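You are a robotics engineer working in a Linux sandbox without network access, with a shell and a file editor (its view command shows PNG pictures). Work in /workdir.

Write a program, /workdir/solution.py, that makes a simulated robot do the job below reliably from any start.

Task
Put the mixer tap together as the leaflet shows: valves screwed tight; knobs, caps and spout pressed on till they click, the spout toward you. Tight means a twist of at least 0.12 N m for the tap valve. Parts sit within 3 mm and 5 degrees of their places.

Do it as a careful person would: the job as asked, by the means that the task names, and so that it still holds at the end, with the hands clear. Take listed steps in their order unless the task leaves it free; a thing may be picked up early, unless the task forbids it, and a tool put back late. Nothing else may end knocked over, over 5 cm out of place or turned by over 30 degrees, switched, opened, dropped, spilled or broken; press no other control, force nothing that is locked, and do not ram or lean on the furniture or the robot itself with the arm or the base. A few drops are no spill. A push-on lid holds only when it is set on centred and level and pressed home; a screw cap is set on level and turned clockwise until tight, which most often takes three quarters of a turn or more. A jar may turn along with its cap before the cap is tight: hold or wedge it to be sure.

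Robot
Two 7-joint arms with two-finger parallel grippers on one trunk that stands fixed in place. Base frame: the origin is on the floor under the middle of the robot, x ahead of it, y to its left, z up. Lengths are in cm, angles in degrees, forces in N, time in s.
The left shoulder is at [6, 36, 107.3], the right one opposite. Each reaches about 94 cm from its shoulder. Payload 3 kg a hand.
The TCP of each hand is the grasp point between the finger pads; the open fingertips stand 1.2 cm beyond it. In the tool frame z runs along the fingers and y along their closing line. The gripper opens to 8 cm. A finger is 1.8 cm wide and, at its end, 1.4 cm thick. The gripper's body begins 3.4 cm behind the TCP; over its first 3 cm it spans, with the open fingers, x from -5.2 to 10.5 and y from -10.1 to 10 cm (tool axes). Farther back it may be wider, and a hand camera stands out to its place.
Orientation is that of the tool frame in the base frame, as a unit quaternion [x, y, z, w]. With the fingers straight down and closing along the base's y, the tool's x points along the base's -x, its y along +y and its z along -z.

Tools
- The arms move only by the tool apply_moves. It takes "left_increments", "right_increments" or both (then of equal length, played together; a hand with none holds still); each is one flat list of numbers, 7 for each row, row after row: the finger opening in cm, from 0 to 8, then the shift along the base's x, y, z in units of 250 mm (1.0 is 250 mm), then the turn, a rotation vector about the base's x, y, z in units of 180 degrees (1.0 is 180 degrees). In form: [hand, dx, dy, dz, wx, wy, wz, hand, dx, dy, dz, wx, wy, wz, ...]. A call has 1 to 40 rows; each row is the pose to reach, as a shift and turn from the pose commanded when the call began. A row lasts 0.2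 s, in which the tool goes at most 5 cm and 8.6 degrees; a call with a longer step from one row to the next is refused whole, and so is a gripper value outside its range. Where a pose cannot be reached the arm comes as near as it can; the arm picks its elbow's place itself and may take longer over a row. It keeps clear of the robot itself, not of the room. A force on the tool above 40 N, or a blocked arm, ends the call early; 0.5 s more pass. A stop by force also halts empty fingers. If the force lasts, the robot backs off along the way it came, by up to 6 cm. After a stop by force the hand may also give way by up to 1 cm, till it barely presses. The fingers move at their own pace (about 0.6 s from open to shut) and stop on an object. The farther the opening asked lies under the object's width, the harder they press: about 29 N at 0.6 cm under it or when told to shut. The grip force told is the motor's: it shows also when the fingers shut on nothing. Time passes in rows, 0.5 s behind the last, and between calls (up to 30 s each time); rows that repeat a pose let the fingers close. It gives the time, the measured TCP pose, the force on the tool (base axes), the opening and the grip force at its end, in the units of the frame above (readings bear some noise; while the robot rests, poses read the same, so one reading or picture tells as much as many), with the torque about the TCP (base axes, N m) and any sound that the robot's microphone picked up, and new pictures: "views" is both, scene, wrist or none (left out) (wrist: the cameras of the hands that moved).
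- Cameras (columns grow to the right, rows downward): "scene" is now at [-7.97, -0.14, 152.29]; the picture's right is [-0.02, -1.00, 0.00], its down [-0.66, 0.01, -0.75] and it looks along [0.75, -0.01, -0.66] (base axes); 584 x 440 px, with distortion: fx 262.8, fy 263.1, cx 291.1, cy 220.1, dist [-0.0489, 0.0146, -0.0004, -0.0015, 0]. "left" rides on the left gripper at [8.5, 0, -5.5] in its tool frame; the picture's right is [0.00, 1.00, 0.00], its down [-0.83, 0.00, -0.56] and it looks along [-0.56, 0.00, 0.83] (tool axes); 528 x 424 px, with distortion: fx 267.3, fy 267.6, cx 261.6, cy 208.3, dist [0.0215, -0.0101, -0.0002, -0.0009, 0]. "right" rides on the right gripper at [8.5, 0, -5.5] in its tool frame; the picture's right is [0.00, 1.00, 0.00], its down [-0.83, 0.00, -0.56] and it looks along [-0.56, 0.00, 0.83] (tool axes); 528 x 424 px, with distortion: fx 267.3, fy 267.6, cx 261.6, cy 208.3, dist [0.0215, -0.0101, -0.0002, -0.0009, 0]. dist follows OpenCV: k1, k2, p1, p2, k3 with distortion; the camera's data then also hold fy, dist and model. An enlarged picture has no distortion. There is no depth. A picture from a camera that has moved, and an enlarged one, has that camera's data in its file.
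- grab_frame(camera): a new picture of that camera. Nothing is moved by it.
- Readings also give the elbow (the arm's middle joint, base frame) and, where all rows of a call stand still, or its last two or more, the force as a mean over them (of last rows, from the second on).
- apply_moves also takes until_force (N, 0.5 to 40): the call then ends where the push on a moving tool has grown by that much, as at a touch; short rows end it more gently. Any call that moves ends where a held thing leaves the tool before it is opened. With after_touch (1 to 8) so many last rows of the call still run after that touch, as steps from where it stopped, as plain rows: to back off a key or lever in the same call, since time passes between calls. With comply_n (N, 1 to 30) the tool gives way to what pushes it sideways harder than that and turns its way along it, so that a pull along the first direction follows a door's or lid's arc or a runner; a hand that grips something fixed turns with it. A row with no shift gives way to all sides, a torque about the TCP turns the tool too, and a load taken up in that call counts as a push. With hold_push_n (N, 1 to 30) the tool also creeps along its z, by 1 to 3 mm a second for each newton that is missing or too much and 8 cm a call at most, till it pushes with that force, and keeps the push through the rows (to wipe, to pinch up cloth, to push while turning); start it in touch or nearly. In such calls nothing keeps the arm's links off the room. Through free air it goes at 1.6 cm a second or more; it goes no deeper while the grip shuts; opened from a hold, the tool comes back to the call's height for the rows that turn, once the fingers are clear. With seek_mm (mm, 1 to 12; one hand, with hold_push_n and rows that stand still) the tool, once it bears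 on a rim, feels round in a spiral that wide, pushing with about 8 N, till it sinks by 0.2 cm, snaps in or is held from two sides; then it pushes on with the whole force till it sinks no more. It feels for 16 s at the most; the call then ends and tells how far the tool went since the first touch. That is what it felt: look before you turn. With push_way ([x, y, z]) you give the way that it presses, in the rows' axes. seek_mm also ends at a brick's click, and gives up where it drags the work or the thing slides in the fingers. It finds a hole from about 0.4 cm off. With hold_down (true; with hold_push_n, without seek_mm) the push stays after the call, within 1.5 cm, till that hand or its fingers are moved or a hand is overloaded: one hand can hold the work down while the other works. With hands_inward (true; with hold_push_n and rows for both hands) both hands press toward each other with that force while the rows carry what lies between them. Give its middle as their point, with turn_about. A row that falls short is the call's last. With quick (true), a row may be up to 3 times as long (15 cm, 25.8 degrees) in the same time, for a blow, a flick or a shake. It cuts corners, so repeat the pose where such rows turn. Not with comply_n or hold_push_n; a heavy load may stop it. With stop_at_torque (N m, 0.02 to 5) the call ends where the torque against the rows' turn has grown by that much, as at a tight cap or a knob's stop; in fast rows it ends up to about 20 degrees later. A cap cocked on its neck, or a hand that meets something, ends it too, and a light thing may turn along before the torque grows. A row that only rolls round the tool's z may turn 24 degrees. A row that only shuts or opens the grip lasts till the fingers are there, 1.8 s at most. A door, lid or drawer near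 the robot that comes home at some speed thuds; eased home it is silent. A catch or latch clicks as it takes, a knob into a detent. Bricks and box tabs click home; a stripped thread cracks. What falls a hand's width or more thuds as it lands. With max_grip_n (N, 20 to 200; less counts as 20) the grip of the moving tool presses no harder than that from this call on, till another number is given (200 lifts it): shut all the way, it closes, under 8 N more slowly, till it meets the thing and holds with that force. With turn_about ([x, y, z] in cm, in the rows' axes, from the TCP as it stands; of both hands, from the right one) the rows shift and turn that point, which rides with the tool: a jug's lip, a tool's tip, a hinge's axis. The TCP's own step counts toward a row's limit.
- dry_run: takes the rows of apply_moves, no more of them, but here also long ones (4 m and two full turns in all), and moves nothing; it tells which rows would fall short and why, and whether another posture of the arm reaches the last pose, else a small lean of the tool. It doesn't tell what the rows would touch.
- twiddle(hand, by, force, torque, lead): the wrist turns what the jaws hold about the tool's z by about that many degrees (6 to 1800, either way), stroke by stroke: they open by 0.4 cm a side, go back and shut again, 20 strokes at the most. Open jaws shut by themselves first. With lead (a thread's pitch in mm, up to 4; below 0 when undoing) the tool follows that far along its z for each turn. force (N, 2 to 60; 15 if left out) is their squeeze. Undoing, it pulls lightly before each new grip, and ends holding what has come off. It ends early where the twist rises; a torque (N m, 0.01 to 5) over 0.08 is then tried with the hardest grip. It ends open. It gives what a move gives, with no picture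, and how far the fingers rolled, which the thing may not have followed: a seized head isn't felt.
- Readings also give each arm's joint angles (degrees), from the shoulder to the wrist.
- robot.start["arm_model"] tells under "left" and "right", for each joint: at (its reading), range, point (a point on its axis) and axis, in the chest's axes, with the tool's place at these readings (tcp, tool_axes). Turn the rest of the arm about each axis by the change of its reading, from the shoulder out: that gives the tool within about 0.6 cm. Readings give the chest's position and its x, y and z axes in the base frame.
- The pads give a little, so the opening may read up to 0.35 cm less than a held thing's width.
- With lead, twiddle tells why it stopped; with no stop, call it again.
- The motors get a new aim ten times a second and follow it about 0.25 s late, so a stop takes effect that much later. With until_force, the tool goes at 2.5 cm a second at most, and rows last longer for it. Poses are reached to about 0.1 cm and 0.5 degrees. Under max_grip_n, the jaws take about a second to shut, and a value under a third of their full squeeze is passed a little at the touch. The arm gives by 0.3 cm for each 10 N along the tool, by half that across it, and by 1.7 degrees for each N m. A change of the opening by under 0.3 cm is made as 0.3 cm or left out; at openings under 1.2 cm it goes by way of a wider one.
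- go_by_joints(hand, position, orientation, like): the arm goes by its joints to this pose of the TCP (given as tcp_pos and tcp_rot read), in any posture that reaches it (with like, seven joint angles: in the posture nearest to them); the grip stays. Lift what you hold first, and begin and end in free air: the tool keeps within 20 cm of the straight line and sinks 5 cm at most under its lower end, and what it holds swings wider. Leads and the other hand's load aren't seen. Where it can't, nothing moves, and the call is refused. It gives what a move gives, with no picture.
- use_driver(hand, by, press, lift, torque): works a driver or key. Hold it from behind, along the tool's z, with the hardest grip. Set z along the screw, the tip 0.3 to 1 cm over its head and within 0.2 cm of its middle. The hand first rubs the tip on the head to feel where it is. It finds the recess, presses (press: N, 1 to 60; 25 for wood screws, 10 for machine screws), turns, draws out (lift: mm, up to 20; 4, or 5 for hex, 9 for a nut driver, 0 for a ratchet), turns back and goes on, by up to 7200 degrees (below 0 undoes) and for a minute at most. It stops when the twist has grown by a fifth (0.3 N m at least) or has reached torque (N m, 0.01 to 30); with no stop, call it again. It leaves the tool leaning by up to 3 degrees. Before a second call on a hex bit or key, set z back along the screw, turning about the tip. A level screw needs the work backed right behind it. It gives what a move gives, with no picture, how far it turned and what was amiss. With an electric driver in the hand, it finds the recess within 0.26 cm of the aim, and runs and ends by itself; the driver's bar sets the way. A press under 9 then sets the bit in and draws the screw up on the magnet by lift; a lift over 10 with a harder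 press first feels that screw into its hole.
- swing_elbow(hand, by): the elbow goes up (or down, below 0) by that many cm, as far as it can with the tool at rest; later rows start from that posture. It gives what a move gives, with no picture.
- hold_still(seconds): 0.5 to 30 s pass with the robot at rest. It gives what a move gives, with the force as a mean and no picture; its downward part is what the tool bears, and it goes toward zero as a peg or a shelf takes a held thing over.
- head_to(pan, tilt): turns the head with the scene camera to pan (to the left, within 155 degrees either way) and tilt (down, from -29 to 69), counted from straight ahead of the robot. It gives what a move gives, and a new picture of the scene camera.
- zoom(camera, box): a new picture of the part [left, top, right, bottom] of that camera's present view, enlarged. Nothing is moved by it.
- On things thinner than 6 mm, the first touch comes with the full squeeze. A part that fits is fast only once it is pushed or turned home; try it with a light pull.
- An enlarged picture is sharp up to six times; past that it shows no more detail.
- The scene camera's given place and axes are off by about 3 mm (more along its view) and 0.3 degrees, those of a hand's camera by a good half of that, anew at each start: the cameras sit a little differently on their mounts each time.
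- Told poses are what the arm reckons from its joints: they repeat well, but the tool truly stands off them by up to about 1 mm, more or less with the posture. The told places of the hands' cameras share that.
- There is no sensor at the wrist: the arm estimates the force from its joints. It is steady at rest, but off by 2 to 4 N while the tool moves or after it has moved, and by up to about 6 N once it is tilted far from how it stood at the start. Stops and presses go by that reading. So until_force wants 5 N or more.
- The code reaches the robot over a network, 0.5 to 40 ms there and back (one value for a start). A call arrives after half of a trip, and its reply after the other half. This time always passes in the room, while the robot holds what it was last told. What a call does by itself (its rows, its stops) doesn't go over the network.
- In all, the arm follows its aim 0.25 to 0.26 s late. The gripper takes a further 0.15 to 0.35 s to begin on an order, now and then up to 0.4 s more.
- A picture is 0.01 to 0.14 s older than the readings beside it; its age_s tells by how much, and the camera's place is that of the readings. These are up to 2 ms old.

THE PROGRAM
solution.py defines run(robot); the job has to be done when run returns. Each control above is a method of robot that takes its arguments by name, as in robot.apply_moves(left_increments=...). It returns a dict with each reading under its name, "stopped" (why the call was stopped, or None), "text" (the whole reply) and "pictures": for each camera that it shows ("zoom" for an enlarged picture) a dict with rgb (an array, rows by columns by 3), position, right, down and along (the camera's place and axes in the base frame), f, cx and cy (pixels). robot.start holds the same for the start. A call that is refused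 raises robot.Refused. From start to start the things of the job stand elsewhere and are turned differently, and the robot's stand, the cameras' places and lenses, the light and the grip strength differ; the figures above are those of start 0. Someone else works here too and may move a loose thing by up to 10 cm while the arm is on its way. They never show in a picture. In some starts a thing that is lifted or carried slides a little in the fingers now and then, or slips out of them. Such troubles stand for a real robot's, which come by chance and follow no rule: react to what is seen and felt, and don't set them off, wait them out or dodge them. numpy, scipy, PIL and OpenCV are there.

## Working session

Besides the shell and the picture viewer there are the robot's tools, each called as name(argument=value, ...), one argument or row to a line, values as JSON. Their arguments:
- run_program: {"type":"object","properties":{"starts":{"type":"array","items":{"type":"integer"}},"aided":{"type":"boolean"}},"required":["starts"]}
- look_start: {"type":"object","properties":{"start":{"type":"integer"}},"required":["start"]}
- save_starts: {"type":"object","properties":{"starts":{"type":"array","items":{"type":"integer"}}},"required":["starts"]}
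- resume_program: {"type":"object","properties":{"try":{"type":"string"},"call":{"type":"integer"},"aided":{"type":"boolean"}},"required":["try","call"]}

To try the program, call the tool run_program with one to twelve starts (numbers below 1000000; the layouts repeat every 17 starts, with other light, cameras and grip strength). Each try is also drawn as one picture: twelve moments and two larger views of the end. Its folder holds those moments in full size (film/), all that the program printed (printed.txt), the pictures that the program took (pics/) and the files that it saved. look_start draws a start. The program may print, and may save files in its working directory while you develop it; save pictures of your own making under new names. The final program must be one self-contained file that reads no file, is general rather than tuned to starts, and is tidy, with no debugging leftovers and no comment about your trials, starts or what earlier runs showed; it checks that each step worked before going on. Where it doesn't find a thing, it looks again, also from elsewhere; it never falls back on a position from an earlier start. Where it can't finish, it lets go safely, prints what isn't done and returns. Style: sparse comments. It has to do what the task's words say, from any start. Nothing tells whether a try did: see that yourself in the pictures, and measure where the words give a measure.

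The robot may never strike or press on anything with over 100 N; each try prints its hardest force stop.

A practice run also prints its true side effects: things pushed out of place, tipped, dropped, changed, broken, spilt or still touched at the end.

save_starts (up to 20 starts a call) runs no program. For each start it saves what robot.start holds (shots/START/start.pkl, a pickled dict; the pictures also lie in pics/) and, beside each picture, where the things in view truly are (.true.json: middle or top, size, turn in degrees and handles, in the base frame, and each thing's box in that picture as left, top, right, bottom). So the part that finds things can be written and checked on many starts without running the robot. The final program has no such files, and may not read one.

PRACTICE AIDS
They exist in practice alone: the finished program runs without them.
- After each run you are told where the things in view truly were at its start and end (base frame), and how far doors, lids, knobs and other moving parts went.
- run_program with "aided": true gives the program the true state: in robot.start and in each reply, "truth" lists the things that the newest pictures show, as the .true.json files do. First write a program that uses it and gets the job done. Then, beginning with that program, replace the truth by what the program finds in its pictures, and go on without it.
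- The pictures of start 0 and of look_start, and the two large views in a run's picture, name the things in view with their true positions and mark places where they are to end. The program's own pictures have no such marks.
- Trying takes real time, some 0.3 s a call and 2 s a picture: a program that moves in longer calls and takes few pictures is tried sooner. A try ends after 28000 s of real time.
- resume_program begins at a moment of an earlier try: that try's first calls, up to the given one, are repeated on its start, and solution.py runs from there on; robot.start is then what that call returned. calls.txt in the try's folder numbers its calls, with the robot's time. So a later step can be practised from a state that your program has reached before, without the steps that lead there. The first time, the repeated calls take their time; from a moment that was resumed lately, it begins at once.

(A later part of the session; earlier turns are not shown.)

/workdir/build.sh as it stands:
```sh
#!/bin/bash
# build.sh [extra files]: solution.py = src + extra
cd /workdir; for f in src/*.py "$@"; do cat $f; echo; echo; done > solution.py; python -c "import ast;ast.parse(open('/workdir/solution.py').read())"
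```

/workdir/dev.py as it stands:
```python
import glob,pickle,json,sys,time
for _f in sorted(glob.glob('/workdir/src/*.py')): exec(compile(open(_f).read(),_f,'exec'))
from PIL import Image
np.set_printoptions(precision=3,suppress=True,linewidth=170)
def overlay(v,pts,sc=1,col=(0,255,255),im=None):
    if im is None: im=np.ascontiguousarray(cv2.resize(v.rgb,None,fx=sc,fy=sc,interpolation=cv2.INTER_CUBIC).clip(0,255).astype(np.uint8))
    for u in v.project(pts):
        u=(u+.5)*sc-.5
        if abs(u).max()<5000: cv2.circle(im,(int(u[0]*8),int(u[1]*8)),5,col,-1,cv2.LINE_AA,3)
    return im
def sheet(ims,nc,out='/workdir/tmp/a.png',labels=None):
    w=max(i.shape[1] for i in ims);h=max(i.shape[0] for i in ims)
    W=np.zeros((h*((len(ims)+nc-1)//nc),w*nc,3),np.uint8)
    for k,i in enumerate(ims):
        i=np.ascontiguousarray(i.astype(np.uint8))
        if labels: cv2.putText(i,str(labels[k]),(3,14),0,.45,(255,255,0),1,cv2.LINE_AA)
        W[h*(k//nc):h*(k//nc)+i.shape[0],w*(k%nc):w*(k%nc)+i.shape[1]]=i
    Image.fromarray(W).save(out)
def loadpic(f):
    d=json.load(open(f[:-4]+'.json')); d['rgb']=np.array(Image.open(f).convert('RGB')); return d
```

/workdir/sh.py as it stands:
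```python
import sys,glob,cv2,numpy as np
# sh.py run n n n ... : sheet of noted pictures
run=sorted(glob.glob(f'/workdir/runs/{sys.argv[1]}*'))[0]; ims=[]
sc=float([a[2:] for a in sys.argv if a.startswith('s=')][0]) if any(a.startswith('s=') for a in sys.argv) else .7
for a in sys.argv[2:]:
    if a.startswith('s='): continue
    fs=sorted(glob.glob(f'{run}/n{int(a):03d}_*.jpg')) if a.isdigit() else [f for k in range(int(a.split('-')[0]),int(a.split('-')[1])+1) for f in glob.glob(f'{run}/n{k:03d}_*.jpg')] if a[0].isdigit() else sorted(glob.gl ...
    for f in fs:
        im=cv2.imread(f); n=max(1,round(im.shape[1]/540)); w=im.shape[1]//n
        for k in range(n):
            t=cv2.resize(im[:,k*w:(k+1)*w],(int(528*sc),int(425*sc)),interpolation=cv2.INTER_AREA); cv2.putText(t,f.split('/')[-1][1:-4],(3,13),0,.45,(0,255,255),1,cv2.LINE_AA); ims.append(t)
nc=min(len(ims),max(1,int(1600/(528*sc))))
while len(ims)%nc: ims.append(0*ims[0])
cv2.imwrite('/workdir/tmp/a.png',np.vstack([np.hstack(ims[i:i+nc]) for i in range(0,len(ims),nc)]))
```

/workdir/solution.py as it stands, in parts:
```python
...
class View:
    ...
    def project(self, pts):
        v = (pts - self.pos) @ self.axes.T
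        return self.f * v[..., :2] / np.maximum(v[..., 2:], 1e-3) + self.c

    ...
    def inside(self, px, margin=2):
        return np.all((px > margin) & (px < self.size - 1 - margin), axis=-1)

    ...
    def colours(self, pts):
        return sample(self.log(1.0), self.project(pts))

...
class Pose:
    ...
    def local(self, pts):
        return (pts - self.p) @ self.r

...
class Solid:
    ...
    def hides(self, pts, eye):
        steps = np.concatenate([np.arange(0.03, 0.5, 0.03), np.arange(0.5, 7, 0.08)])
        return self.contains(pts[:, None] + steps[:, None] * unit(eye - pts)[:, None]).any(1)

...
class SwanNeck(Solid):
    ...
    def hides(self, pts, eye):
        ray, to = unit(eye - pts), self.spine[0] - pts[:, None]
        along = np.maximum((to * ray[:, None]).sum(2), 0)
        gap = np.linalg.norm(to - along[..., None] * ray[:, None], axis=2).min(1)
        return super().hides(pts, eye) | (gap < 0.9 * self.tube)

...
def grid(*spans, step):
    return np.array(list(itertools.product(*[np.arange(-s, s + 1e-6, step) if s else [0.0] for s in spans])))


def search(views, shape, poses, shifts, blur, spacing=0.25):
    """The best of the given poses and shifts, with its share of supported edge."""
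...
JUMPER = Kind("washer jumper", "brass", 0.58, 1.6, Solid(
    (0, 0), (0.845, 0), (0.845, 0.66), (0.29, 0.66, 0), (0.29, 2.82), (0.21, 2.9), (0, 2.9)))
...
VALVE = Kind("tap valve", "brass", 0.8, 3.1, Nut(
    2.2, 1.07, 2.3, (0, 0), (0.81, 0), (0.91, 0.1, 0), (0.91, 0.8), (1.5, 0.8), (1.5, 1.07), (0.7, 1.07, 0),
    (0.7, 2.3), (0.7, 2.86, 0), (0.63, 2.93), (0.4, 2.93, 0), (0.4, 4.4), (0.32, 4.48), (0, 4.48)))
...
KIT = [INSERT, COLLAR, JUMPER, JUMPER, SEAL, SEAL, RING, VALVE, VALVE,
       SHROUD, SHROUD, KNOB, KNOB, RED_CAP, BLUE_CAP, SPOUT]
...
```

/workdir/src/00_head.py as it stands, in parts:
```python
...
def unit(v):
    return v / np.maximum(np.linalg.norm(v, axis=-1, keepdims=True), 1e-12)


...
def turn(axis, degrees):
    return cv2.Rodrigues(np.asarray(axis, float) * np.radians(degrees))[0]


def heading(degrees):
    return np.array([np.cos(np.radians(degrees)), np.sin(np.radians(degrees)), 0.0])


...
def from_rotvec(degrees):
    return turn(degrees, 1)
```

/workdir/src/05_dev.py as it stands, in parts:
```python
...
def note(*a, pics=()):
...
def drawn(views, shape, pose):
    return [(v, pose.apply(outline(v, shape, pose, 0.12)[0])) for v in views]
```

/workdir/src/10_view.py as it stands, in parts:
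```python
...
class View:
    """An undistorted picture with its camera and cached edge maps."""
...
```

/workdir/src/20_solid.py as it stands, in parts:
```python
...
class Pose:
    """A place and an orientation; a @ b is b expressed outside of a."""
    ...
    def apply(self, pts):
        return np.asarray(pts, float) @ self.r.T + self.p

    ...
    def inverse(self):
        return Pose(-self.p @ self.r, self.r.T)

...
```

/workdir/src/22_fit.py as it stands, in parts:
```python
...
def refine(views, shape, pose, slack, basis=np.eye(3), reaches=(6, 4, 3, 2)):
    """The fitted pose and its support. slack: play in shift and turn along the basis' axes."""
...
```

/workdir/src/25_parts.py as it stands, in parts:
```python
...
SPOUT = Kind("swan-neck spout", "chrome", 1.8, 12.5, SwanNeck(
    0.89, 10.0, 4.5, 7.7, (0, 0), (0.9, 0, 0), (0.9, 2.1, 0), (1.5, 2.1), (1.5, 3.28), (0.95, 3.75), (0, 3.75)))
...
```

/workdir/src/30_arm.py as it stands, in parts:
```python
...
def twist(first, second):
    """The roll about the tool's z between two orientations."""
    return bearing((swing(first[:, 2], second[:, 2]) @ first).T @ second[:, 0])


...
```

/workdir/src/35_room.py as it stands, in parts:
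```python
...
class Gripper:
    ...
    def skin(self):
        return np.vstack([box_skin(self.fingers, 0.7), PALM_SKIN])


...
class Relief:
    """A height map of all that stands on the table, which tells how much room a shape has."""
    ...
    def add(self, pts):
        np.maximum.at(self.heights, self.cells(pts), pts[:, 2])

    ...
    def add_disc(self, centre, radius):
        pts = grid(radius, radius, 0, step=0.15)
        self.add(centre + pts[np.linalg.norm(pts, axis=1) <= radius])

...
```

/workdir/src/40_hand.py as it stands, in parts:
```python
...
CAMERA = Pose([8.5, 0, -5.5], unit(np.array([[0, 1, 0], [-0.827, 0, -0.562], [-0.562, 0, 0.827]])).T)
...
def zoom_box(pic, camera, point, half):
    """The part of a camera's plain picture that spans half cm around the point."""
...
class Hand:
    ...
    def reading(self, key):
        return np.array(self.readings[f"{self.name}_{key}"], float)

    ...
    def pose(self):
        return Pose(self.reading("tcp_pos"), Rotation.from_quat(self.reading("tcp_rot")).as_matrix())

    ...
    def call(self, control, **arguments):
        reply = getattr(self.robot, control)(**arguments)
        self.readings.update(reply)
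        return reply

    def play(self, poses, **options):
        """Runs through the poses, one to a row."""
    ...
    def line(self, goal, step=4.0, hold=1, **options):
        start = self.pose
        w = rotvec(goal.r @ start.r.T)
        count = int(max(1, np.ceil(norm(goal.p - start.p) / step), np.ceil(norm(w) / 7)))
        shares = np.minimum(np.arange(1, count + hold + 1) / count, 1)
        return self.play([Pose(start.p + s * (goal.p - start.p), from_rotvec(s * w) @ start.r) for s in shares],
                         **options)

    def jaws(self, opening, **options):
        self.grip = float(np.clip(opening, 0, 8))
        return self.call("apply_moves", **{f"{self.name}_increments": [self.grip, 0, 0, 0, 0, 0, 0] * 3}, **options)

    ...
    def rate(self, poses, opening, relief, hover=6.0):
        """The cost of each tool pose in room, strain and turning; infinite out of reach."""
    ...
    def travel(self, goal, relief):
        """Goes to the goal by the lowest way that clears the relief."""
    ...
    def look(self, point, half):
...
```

View /workdir/tmp/a.png

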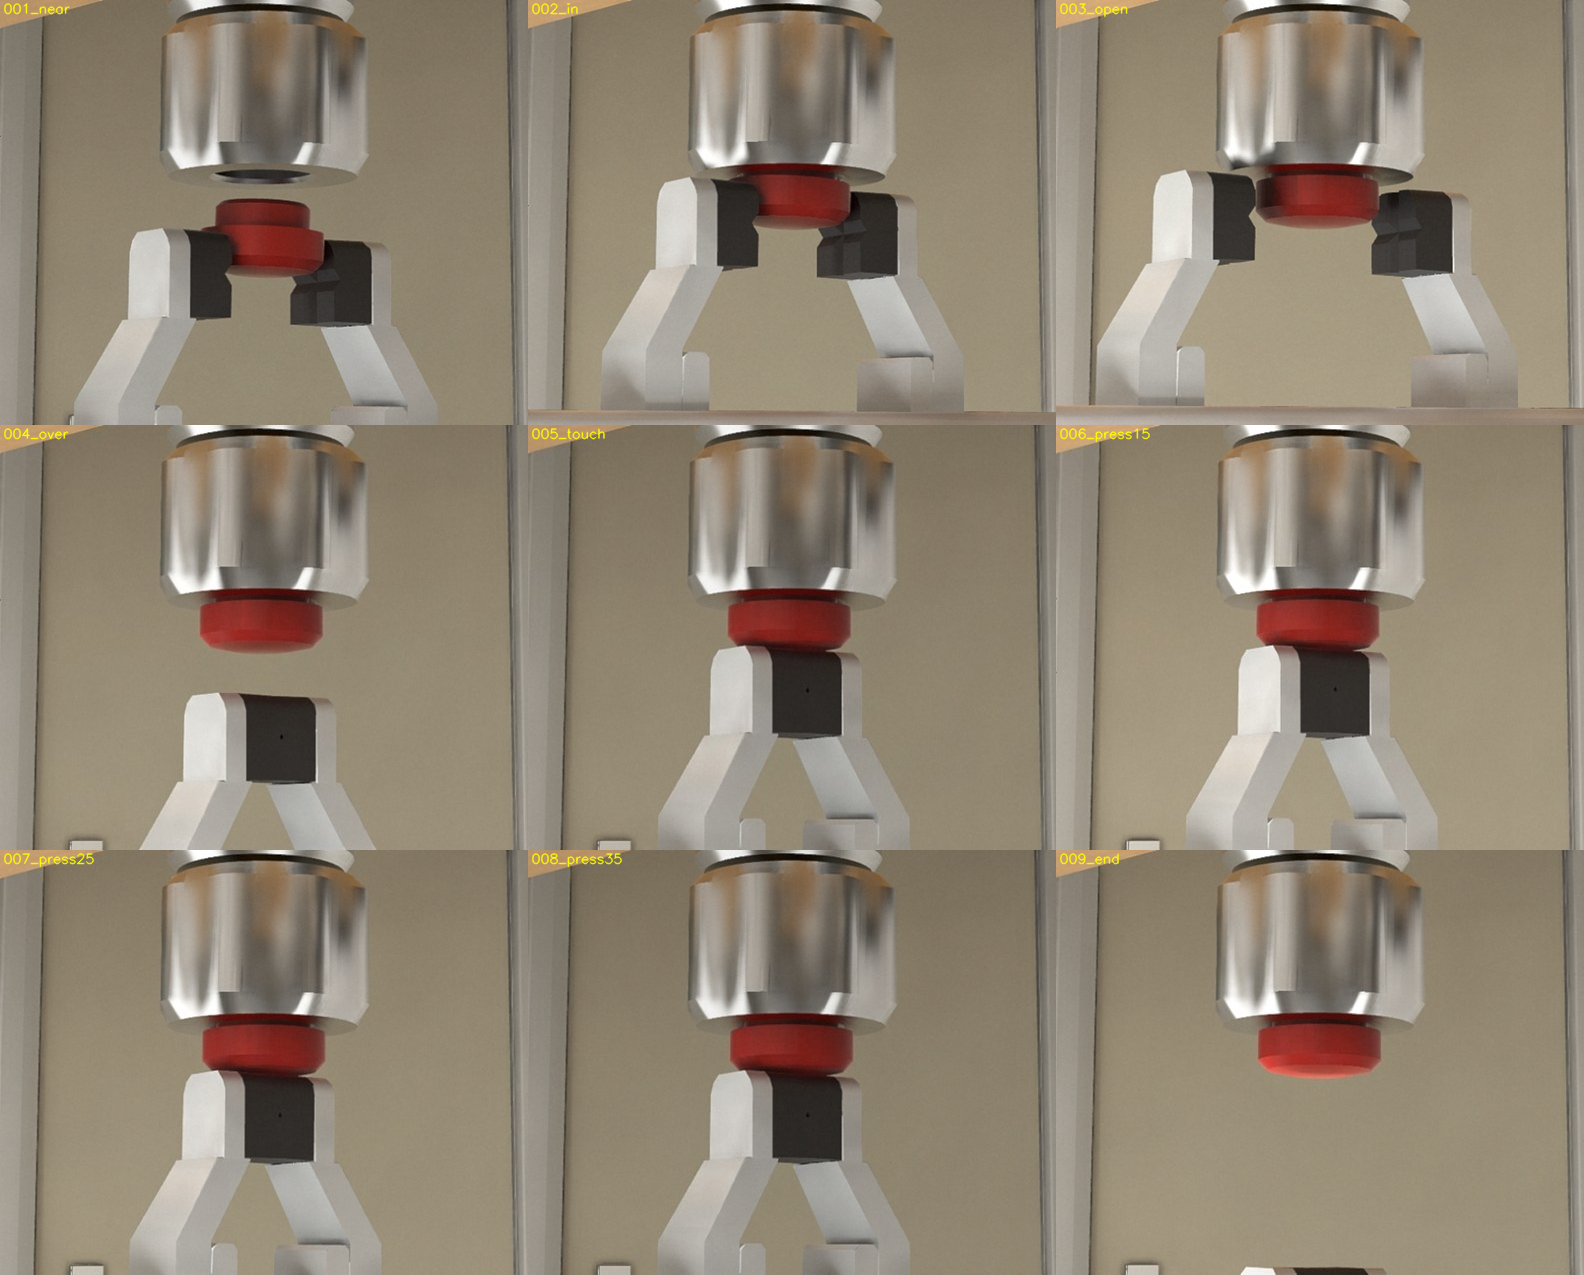

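```bash
cd /workdir
cat > x4.py <<'E'
import pickle
def brief(r):
    return [l[:60] for l in r['text'].split('\n') if not any(l.startswith(k) for k in ('left_','right_','chest','head','time_s','truth','left joints','right joints'))]
def shim(robot,n):
    s=pickle.load(open(f'/workdir/shots/{n}/start.pkl','rb')); robot.start['pictures']=s['pictures']
def run(robot):
    shim(robot,1); rd=dict(robot.start); h=Hand(robot,rd,'left'); b=Hand(robot,rd,'right')
    for hh,x in ((h,np.array([0.003,0.062,-0.068,0.067,0,-0.044])),(b,np.array([0.052,0.013,-0.104,-0.144,0,0.06]))): hh.mount=Pose(x[:3],from_rotvec(x[3:])).inverse()@CAMERA
    h.grip=3.1; b.grip=8
    G=h.pose+-6*Z; R=turn(Z,-50); foot=np.array([51.585,-11.442,75.2]); sock=foot+1.05*Z
    def about(P,c,rot,dz=0): return Pose(c+rot@(P.p-c)+dz*Z,rot@P.r)
    h.line(G+1*Z,step=2); h.line(G,step=1); h.jaws(0); h.jaws(0); Q=about(h.pose,sock,turn(R[:,1],-1.7)); h.line(Q); held=h.pose.inverse()@Pose(foot,R)
    h.line(Q+2.6*Z,step=.25); h.line(Q+12*Z)
    K=np.array([64.39,20.45,83.81]); rel=Relief(74); rel.add_disc(K+3*Z,12); T=Pose(K+2.5*Z,turn(Z,135-50))
    h.travel(T@held.inverse(),Relief(74)); rel.add(h.pose.apply(h.skin()))
    P=h.pose@held; v=h.look(P.apply(2.5*Z),4); s,Q=refine([v],SPOUT.shape,P,[.2,.05,.1,.5,1,2],h.pose.r,(12,8,6,4,3,2)); note('held',s,Q.p-P.p,Q.axis,pics=drawn([v],SPOUT.shape,Q)); held=h.pose.inverse()@Q
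    tools=[]
    for az in range(30,120,15):
        for el in (8,15):
            d=heading(az)*np.cos(np.radians(el))-Z*np.sin(np.radians(el)); rt=-unit(np.cross(d,Z))
            tools.append((Pose(K-42*d,np.column_stack([rt,np.cross(d,rt),d]))@CAMERA.inverse(),el,az))
    c=b.rate([t[0] for t in tools],8,rel,0)+np.array([t[1]/5+abs(t[2]-75)/30 for t in tools]); i=np.argmin(c); print(c[i],tools[i][1:],tools[i][0].p)
    try: b.travel(tools[i][0],rel)
    except Trouble as e: print(e)
    def tell(n,r=None):
        z=robot.zoom(camera='right',box=zoom_box(b.lens,b.pose@b.mount,K+1.5*Z,2.5)); v=View(z['pictures']['zoom']); C=b.pose@b.mount; v.pos,v.axes=C.p,C.r.T
        pickle.dump(dict(z['pictures']['zoom'],position=C.p,right=C.r[:,0],down=C.r[:,1],along=C.r[:,2]),open(f'v_{n}.pkl','wb'))
        note(n,brief(r) if r else '',(h.pose@held).p-K,h.reading('wrist_force'),h.reading('torque'),[(t['centre'],t['tilt'],t['yaw']) for t in z['truth'] if t['name'][:3] in('swa',)],pics=[(v,)])
    at=lambda z: Pose(K+z*Z,T.r)@held.inverse()
    h.line(at(.8),step=1); tell('near')
    r=h.line(at(-2.2),step=.3,until_force=7); tell('in',r)
    h.jaws(3.1); tell('open'); h.jaws(0); h.jaws(0); P=h.pose
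    r=h.play([about(P,K,turn(Z,a)) for a in list(range(5,51,5))+[50]]); tell('turned',r)
    for f in (10,18,28):
        r=h.call('apply_moves',left_increments=[0,0,0,0,0,0,0]*10,hold_push_n=f,push_way=[0,0,-1],comply_n=4); tell(f'press{f}',r)
        if 'snap' in r['text']: break
    h.jaws(3.1); tell('open2'); h.line(h.pose+5*Z); tell('end')
E
./build.sh x4.py
```

```text
(no output)
```

resume_program(
  try="017_start1",
  call=184,
  aided=true,
)

```text
start 1: the program ran to its end; ended at 408 s after 28 calls; force stops 0; side effects: none; picture: runs/022_start1/film.png
truly, at the start (base frame, cm): valve seal middle [42.0, 0.1, 76.4], turned 130.0 degrees; valve seal middle [45.2, -3.8, 76.4], turned 130.0 degrees; spout ring middle [48.4, -7.6, 76.4], turned 130.0 degrees; spout collar middle [75.6, 37.1, 74.6], turned 81.0 degrees; flow insert middle [59.5, 28.4, 74.8], turned -46.0 degrees; washer jumper middle [48.4, 20.5, 75.4], turned 71.0 degrees; valve shroud middle [81.1, 21.7, 76.1], turned 27.0 degrees; washer jumper middle [45.9, 13.3, 75.4], turned 34.0 degrees; valve shroud middle [62.9, 4.8, 76.1], turned -102.0 degrees; tap valve middle [72.3, 13.2, 75.1], turned 175.0 degrees; tap knob middle [84.4, 30.6, 75.5], turned -158.0 degrees; red index cap middle [81.2, 43.6, 74.8], turned 61.0 degrees; tap valve middle [57.8, 34.7, 75.1], turned 139.0 degrees; tap knob middle [76.2, 51.5, 75.5], turned -109.0 degrees; blue index cap middle [36.2, 7.2, 74.8], turned 101.0 degrees; swan-neck spout middle [54.4, -14.7, 83.1], turned 40.0 degrees
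truly, at the end (base frame, cm): valve seal middle [41.9, 0.1, 76.4], turned 130.0 degrees; spout ring middle [64.4, 20.5, 84.0], turned -37.0 degrees; spout collar middle [64.3, 20.4, 80.2], turned 51.0 degrees; washer jumper middle [48.4, 20.5, 75.4], turned 71.0 degrees; valve shroud middle [69.8, 25.8, 81.7], turned -63.0 degrees; valve shroud middle [62.9, 4.8, 76.1], turned -102.0 degrees; tap valve middle [69.7, 25.9, 83.3], turned 179.0 degrees; tap knob middle [84.4, 30.6, 75.5], turned -158.0 degrees; red index cap middle [69.7, 25.9, 87.4], turned 46.0 degrees; tap valve middle [57.8, 34.7, 75.1], turned 139.0 degrees; tap knob middle [69.7, 25.9, 85.5], turned -139.0 degrees; blue index cap middle [36.2, 7.2, 74.8], turned 101.0 degrees; swan-neck spout middle [61.4, 23.7, 90.0], turned -137.0 degrees; parts board middle [46.9, -5.9, 75.7], turned -140.0 degrees; leaflet middle [86.7, 0.7, 87.3], turned -128.0 degrees
1 held 0.644 [-0.005 -0.071  0.102] [-0.003 -0.007  1.   ]
2.133182631611722 (8, 75) [ 56.158 -10.273  92.258]
2 near  [ 0.07  -0.106  0.854] [-0.1 -0.7 -0.1] [ 0.03 -0.1   0.06] [([64.8, 24.6, 92.5], 0, 174.0)]
3 in ['stopped in row 10 (left hand): the force on the tool changed'] [ 0.029 -0.006 -1.557] [-0.3  0.4  0.4] [ 0.   -0.16  0.14] [([64.8, 24.7, 90.2], 0, 174.0)]
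4 open  [ 0.029 -0.006 -1.557] [-0.4  0.3  0.6] [ 0.03 -0.15  0.16] [([64.9, 25.0, 90.0], 3, 174.0)]
5 turned [] [ 0.021 -0.056 -1.547] [ 1.4 -0.3  0. ] [-0.04  0.06  0.03] [([61.2, 23.8, 90.0], 2, -137.0)]
6 press10 [] [ 0.07  -0.023 -1.597] [ 1.1  0.7 10. ] [0.01 0.19 0.05] [([61.3, 23.8, 90.0], 2, -137.0)]
7 press18 ['heard: snap'] [ 0.095 -0.082 -1.718] [ 0.3 -2.8 17.2] [0.09 0.21 0.03] [([61.3, 23.7, 89.9], 1, -137.0)]
8 open2  [ 0.157 -0.188 -1.709] [-0.6  0.6 -1.1] [-0.06 -0.08 -0.06] [([61.4, 23.7, 90.0], 0, -137.0)]
9 end  [-0.109  0.021  2.352] [1.3 0.2 0.2] [-0.11 -0.06 -0.09] [([61.4, 23.7, 90.0], 0, -137.0)]
```

```bash
cd /workdir && python sh.py 022 1-9 s=.9
```

```text
(no output)
```

View /workdir/tmp/a.png

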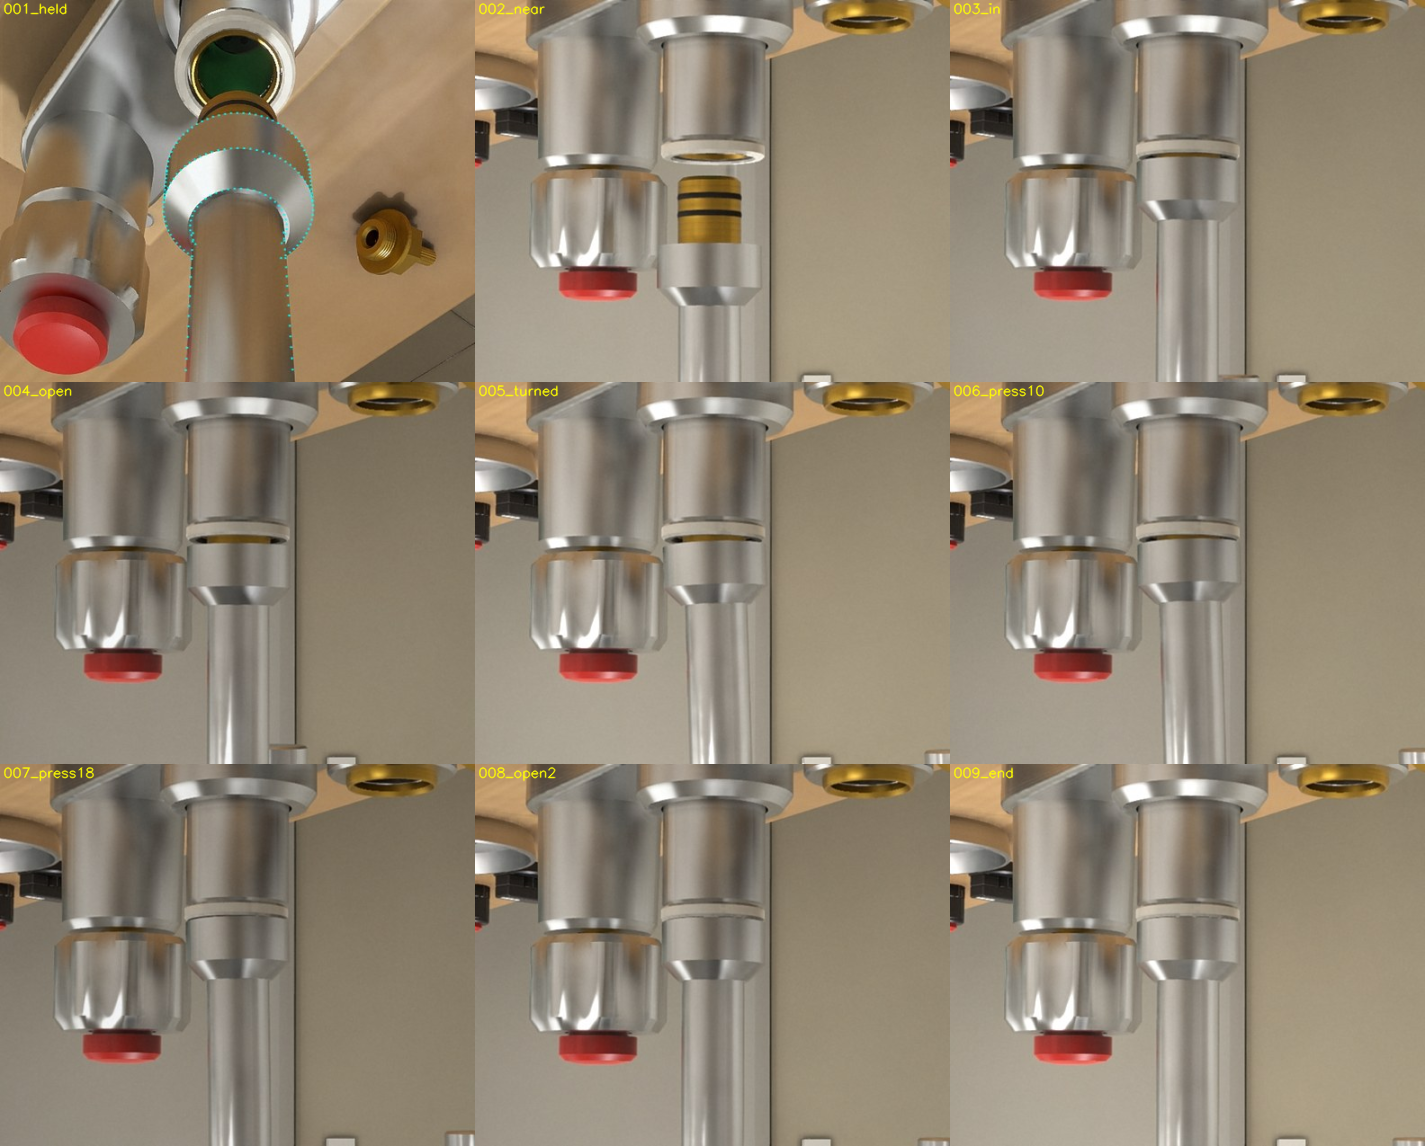

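```bash
cd /workdir
tail -29 runs/022_start1/calls.txt | head -18 | tr '\n' ';'
cat > x4.py <<'E'
import pickle
def brief(r):
    return [l[:60] for l in r['text'].split('\n') if not any(l.startswith(k) for k in ('left_','right_','chest','head','time_s','truth','left joints','right joints'))]
def shim(robot,n):
    s=pickle.load(open(f'/workdir/shots/{n}/start.pkl','rb')); robot.start['pictures']=s['pictures']
def run(robot):
    shim(robot,1); rd=dict(robot.start); h=Hand(robot,rd,'left'); h.grip=0
    def about(P,c,rot,dz=0): return Pose(c+rot@(P.p-c)+dz*Z,rot@P.r)
    K=np.array([64.39,20.45,83.81]); P=h.pose; a0=0
    for a1 in (0,20,30,40,50):
        if a1: h.play([about(P,K,turn(Z,a)) for a in list(range(a0+5,a1+1,5))+[a1]])
        a0=a1
        r=h.call('apply_moves',left_increments=[0,0,0,0,0,0,0]*16,hold_push_n=24,push_way=[0,0,-1],comply_n=4); print(a1,brief(r),h.pose.p-P.p,h.reading('wrist_force'))
        if 'snap' in r['text']: break
        h.call('apply_moves',left_increments=[0,0,0,.8/25,0,0,0]*2); h.line(about(P,K,turn(Z,a1)))
    P=h.pose
    r=h.play([about(P,K,turn(Z,a)) for a in (3,6,9,12,15,15)],stop_at_torque=.5); print(brief(r),twist(P.r,h.pose.r),h.reading('torque'))
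    h.jaws(3.1); h.line(h.pose+5*Z)
E
./build.sh x4.py
```

```text
184 367.9 s apply_moves;185 369.2 s apply_moves;186 370.1 s apply_moves;187 371.6 s apply_moves;188 372.7 s apply_moves;189 373.6 s apply_moves;190 376.6 s apply_moves;191 377.9 s apply_moves;192 383.0 s apply_moves;193 383.0 s zoom;194 388.8 s apply_moves;195 389.9 s apply_moves;196 389.9 s zoom;197 392.4 s apply_moves;198 392.5 s zoom;199 393.8 s apply_moves;200 393.8 s zoom;201 395.5 s apply_moves;
```

resume_program(
  try="022_start1",
  call=197,
  aided=true,
)

```text
start 1: the program ran to its end; ended at 402 s after 4 calls; force stops 0; side effects: none; picture: runs/023_start1/film.png
truly, at the start (base frame, cm): valve seal middle [42.0, 0.1, 76.4], turned 130.0 degrees; valve seal middle [45.2, -3.8, 76.4], turned 130.0 degrees; spout ring middle [48.4, -7.6, 76.4], turned 130.0 degrees; spout collar middle [75.6, 37.1, 74.6], turned 81.0 degrees; flow insert middle [59.5, 28.4, 74.8], turned -46.0 degrees; washer jumper middle [48.4, 20.5, 75.4], turned 71.0 degrees; valve shroud middle [81.1, 21.7, 76.1], turned 27.0 degrees; washer jumper middle [45.9, 13.3, 75.4], turned 34.0 degrees; valve shroud middle [62.9, 4.8, 76.1], turned -102.0 degrees; tap valve middle [72.3, 13.2, 75.1], turned 175.0 degrees; tap knob middle [84.4, 30.6, 75.5], turned -158.0 degrees; red index cap middle [81.2, 43.6, 74.8], turned 61.0 degrees; tap valve middle [57.8, 34.7, 75.1], turned 139.0 degrees; tap knob middle [76.2, 51.5, 75.5], turned -109.0 degrees; blue index cap middle [36.2, 7.2, 74.8], turned 101.0 degrees; swan-neck spout middle [54.4, -14.7, 83.1], turned 40.0 degrees
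truly, at the end (base frame, cm): valve seal middle [41.9, 0.1, 76.4], turned 130.0 degrees; spout ring middle [64.4, 20.5, 84.0], turned -37.0 degrees; spout collar middle [64.3, 20.4, 80.2], turned 51.0 degrees; washer jumper middle [48.4, 20.5, 75.4], turned 71.0 degrees; valve shroud middle [69.8, 25.8, 81.7], turned -63.0 degrees; valve shroud middle [62.9, 4.8, 76.1], turned -102.0 degrees; tap knob middle [84.4, 30.6, 75.5], turned -158.0 degrees; red index cap middle [69.7, 25.9, 87.4], turned 46.0 degrees; tap valve middle [57.8, 34.7, 75.1], turned 139.0 degrees; tap knob middle [69.7, 25.9, 85.5], turned -139.0 degrees; blue index cap middle [36.2, 7.2, 74.8], turned 101.0 degrees; swan-neck spout middle [64.8, 24.8, 90.0], turned 174.0 degrees; parts board middle [46.9, -5.9, 75.7], turned -140.0 degrees; leaflet middle [86.7, 0.7, 87.3], turned -128.0 degrees
0 ['heard: snap'] [ 0.06  0.03 -0.19] [-1.9  2.3 22.2]
[] -13.394776238164436 [ 0.04  0.52 -0.15]
```

look_start(
  start=3,
)

```text
time_s: 0.0
left_tcp_pos: [56.51, 15.21, 104.68]
left_tcp_rot: [0.0, 1.0, 0.0, 0.001]
left_wrist_force: [0.0, 0.0, 0.0]
left_torque: [0.0, 0.0, 0.0]
left_opening: 8.0
left_grip_force: 0.1
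left_joint angles: [18.1, 1.2, 4.3, 120.8, -0.1, 57.9, 22.5]
left_elbow: [14.2, 32.7, 138.72]
right_tcp_pos: [42.49, -32.99, 102.55]
right_tcp_rot: [0.0, 1.0, 0.0, 0.0]
right_wrist_force: [0.0, 0.0, 0.0]
right_torque: [0.0, 0.0, 0.0]
right_opening: 8.0
right_grip_force: 0.1
right_joint angles: [0.2, -29.3, 4.5, 154.8, 2.7, 54.4, 2.6]
right_elbow: [-2.28, -35.4, 138.92]
chest position: [0.0, -0.0, 107.31]
chest axes: [[1.0, 0.0004, 0.0], [-0.0004, 1.0, 0.0], [0.0, 0.0, 1.0]]
head pan, tilt: [-10.4, 49.9]
pictures: runs/024_start3/pics/000_scene.png, runs/024_start3/pics/000_right.png, runs/024_start3/pics/000_left.png
```

View /workdir/runs/024_start3/pics/000_scene.png

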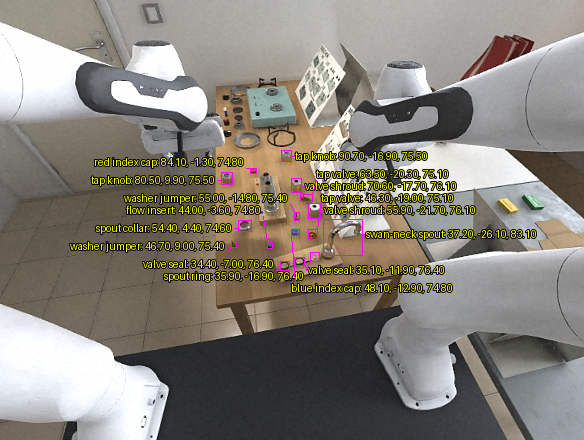

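```bash
cd /workdir && python - <<'E'
from dev import *
d=pickle.load(open('sv/3.pkl','rb'))
sheet([p['rgb'] for p in d['scene']],3,'tmp/b.png')
print([ (k,type(v)) for k,v in d.items()], d['scene'][0].keys())
for n in range(17):
    s=pickle.load(open(f'shots/{n}/start.pkl','rb')); print(n,s['left_tcp_pos'],s['right_tcp_pos'],s['head pan, tilt'],s['chest position'], s['pictures']['scene']['position'])
E
```

```text
[('truth', <class 'list'>), ('scene', <class 'list'>), ('left', <class 'list'>), ('right', <class 'list'>), ('fing', <class 'list'>), ('model', <class 'dict'>), ('wide', <class 'dict'>)] dict_keys(['position', 'right', 'down', 'along', 'f', 'cx', 'cy', 'age_s', 'rgb'])
0 [60.69, 25.49, 109.75] [60.98, -32.57, 109.87] [-0.9, 41.0] [-0.0, -0.01, 107.3] [ -7.97  -0.14 152.29]
1 [45.29, 33.31, 108.13] [52.72, -13.49, 111.67] [2.3, 50.3] [0.01, -0.0, 107.31] [ -8.74   0.31 150.97]
2 [55.65, 26.65, 108.17] [50.3, -24.11, 109.4] [8.0, 43.4] [0.01, 0.01, 107.31] [ -8.23   1.14 151.93]
3 [56.51, 15.21, 104.68] [42.49, -32.99, 102.55] [-10.4, 49.9] [0.0, -0.0, 107.31] [ -8.82  -1.39 151.03]
4 [56.33, 31.99, 103.68] [61.99, -20.2, 108.71] [5.9, 42.3] [0.02, 0.01, 107.3] [ -8.1    0.86 152.1 ]
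5 [60.5, 27.28, 103.15] [64.26, -14.45, 104.87] [9.8, 44.0] [0.0, 0.01, 107.28] [ -8.31   1.4  151.84]
6 [45.64, 24.4, 103.39] [48.78, -22.63, 105.03] [4.9, 42.7] [-0.0, 0.0, 107.29] [ -8.13   0.71 152.03]
7 [55.72, 20.02, 103.59] [57.2, -23.04, 112.23] [6.3, 44.1] [0.01, 0.01, 107.31] [ -8.24   0.9  151.82]
8 [66.82, 13.23, 104.38] [48.44, -26.03, 102.27] [-0.9, 42.9] [0.03, 0.0, 107.3] [ -8.11  -0.13 152.  ]
9 [55.84, 13.28, 104.21] [53.8, -25.92, 112.73] [-6.0, 41.9] [-0.01, -0.01, 107.3] [ -8.08  -0.87 152.16]
10 [58.84, 34.62, 110.53] [55.77, -13.33, 107.17] [5.3, 51.2] [-0.03, -0.0, 107.3] [ -8.84   0.7  150.85]
11 [55.57, 22.18, 103.13] [63.15, -29.64, 103.62] [6.7, 43.5] [0.01, 0.01, 107.29] [ -8.21   0.97 151.91]
12 [43.49, 32.61, 102.86] [66.47, -12.39, 104.37] [10.5, 43.0] [0.02, 0.02, 107.28] [ -8.26   1.51 151.99]
13 [52.24, 33.2, 105.6] [68.22, -10.55, 108.04] [4.7, 47.4] [-0.0, -0.02, 107.29] [ -8.49   0.65 151.37]
14 [55.33, 35.11, 106.07] [53.71, -14.43, 112.71] [8.8, 49.2] [0.01, 0.01, 107.3] [ -8.72   1.19 151.12]
15 [45.81, 28.54, 107.39] [63.89, -15.39, 108.74] [4.9, 46.9] [-0.0, 0.01, 107.31] [ -8.46   0.68 151.44]
16 [58.12, 22.21, 106.34] [51.07, -16.71, 109.3] [9.0, 43.1] [0.0, -0.01, 107.3] [ -8.22   1.29 151.99]
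```

View /workdir/tmp/b.png

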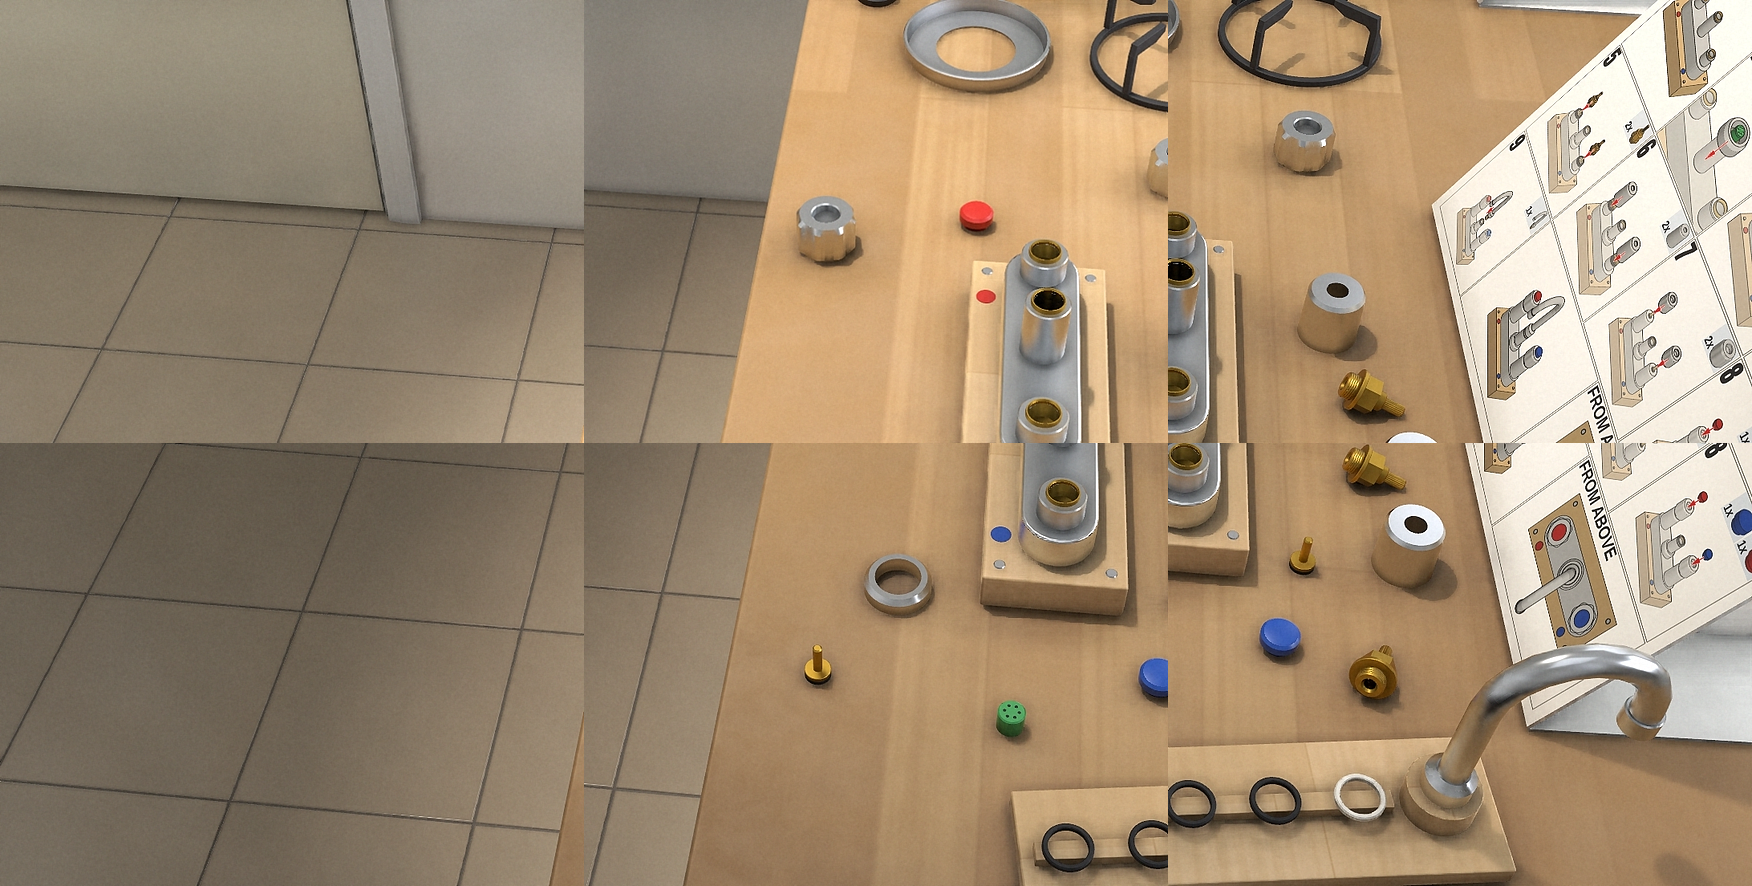

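```bash
cd /workdir
grep -n "zoom\|head_to" t*.py x1.py x2.py runs/*/solution.py 2>/dev/null | grep -i "scene" | head -5; cat > t12.py <<'E'
from dev import *
def lying(base,axis):
    y=unit(np.cross(axis,Z)); return Pose(base,np.column_stack([np.cross(y,axis),y,axis]))
def true_things(truth):
    out=[]
    for t in truth:
        k=[k for k in KIT if k.name==t['name']]
        if not k: continue
        k=k[0]; c=np.array(t['centre'])
        if k is VALVE: a=turn(Z,t['yaw'])@turn(Y,107.6)@Z; P=lying(c-2.25*a,a)
        elif k is SPOUT: r=turn(Z,t['yaw']-90); P=Pose(c*[1,1,0]+75.2*Z-4.4*r[:,0],r)
        else: P=Pose([*c[:2],t['foot_top_z'][0]])
        out.append((k,P))
    return out
if __name__=='__main__':
  import collections
  S=collections.defaultdict(list)
  for n in range(17):
    d=pickle.load(open(f'sv/{n}.pkl','rb')); T=true_things(d['truth'])
    if n==0: print([(len(d[k]),d[k][0]['f'],d[k][0]['rgb'].shape) for k in ('scene','left','right')], [(p['cx'],p['cy']) for p in d['scene']])
    for cam in ('scene','left','right'):
        for p in d[cam]:
            v=View(p)
            for k,P in T:
                if k is SPOUT or not v.inside(v.project(P.p),40): continue
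                s,Q=search([v],k.shape,[P],grid(1.4,1.4,0,step=.1) if cam=='scene' else grid(.4,.4,0,step=.08),.1)
                if s<.35: continue
                pts=k.skin[~k.shape.hides(k.skin,Q.local(v.pos))]
                if k.colour=='chrome': pts=pts[pts[:,2]>k.shape.top-.3]
                if k is JUMPER: pts=pts[pts[:,2]>.6]
                c=v.colours(Q.apply(pts)); w=v.colours(np.array([[*P.p[:2],74]])+np.array([4*heading(a) for a in range(0,360,20)])); w=w[w.sum(1)>0]
                f=lambda c:[np.median(c[:,0]-c[:,1]),np.median(c[:,2]-c[:,1]),np.median(c.mean(1))]
                S[k.name].append(f(c)+f(w)+[s]); S['wood '+cam].append(f(w)*2+[s])
  for k,v in S.items():
    v=np.array(v); print(k.ljust(16),len(v),*[np.percentile(x,[1,50,99]).round(2) for x in (v[:,0],v[:,1],v[:,2],v[:,2]-v[:,5],v[:,6])])
E
time python t12.py
```

```text
runs/002_start0/solution.py:6:    r=robot.zoom(camera='scene',box=[215,125,325,207])
runs/002_start0/solution.py:8:    r=robot.zoom(camera='scene',box=[200,180,370,280])
runs/003_start0/solution.py:7:        r=robot.zoom(camera='scene',box=box); print({k:v for k,v in r['pictures']['zoom'].items() if k!='rgb'}, r['pictures']['zoom']['rgb'].shape)
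runs/008_start0/solution.py:7:    r=robot.head_to(pan=6,tilt=48); pic=r['pictures']['scene']; out['wide']=pic
runs/008_start0/solution.py:12:            out['scene'].append(robot.zoom(camera='scene',box=[float(a) for a in (u[0]-w,u[1]-w*.753,u[0]+w,u[1]+w*.753)])['pictures']['zoom'])
[(6, 1517.0, (443, 584, 3)), (1, 269.4, (425, 528, 3)), (1, 269.4, (425, 528, 3))] [(672.1, 470.7), (235.1, 441.8), (-215.9, 409.8), (707.8, 114.9), (266.2, 77.6), (-190.8, 40.1)]
valve shroud     90 [-0.04  0.03  0.12] [-0.13 -0.03  0.04] [3.76 4.99 5.41] [-0.97  0.18  0.57] [0.41 0.54 0.64]
wood scene       258 [0.1  0.22 0.32] [-0.42 -0.3  -0.19] [4.64 4.9  5.16] [0. 0. 0.] [0.38 0.57 0.71]
tap knob         83 [-0.06  0.02  0.1 ] [-0.12 -0.02  0.05] [4.54 4.97 5.45] [-0.27  0.04  0.57] [0.44 0.58 0.68]
red index cap    46 [0.58 0.91 1.13] [-0.25 -0.14 -0.05] [4.27 4.54 4.89] [-0.48 -0.32 -0.18] [0.42 0.57 0.72]
washer jumper    60 [0.13 0.25 0.35] [-0.85 -0.73 -0.38] [4.36 4.63 5.12] [-0.45 -0.18  0.13] [0.36 0.44 0.49]
blue index cap   45 [-0.37 -0.2   0.12] [-0.23  0.48  0.61] [4.4  4.67 4.96] [-0.45 -0.23 -0.09] [0.49 0.66 0.79]
valve seal       57 [0.05 0.14 0.21] [-0.29 -0.17 -0.09] [3.94 4.14 4.51] [-0.99 -0.73 -0.42] [0.42 0.55 0.59]
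spout ring       28 [0.01 0.07 0.15] [-0.19 -0.11 -0.04] [4.74 4.98 5.16] [-0.12  0.04  0.22] [0.35 0.54 0.59]
spout collar     48 [0.   0.05 0.15] [-0.17 -0.05  0.01] [4.54 5.01 5.35] [-0.2   0.16  0.51] [0.35 0.52 0.67]
flow insert      42 [-0.48 -0.34 -0.21] [-0.56 -0.44 -0.34] [4.14 4.68 4.93] [-0.28 -0.21 -0.07] [0.51 0.68 0.82]
tap valve        16 [0.23 0.32 0.4 ] [-0.82 -0.7  -0.62] [4.06 4.22 4.36] [-0.82 -0.66 -0.53] [0.35 0.41 0.47]
wood left        125 [0.13 0.22 0.29] [-0.4  -0.29 -0.19] [4.21 4.78 5.12] [0. 0. 0.] [0.36 0.57 0.75]
wood right       132 [0.12 0.21 0.29] [-0.4  -0.28 -0.17] [4.58 4.85 5.08] [0. 0. 0.] [0.35 0.49 0.81]
real	0m8.570s
user	0m8.387s
sys	0m0.369s
```

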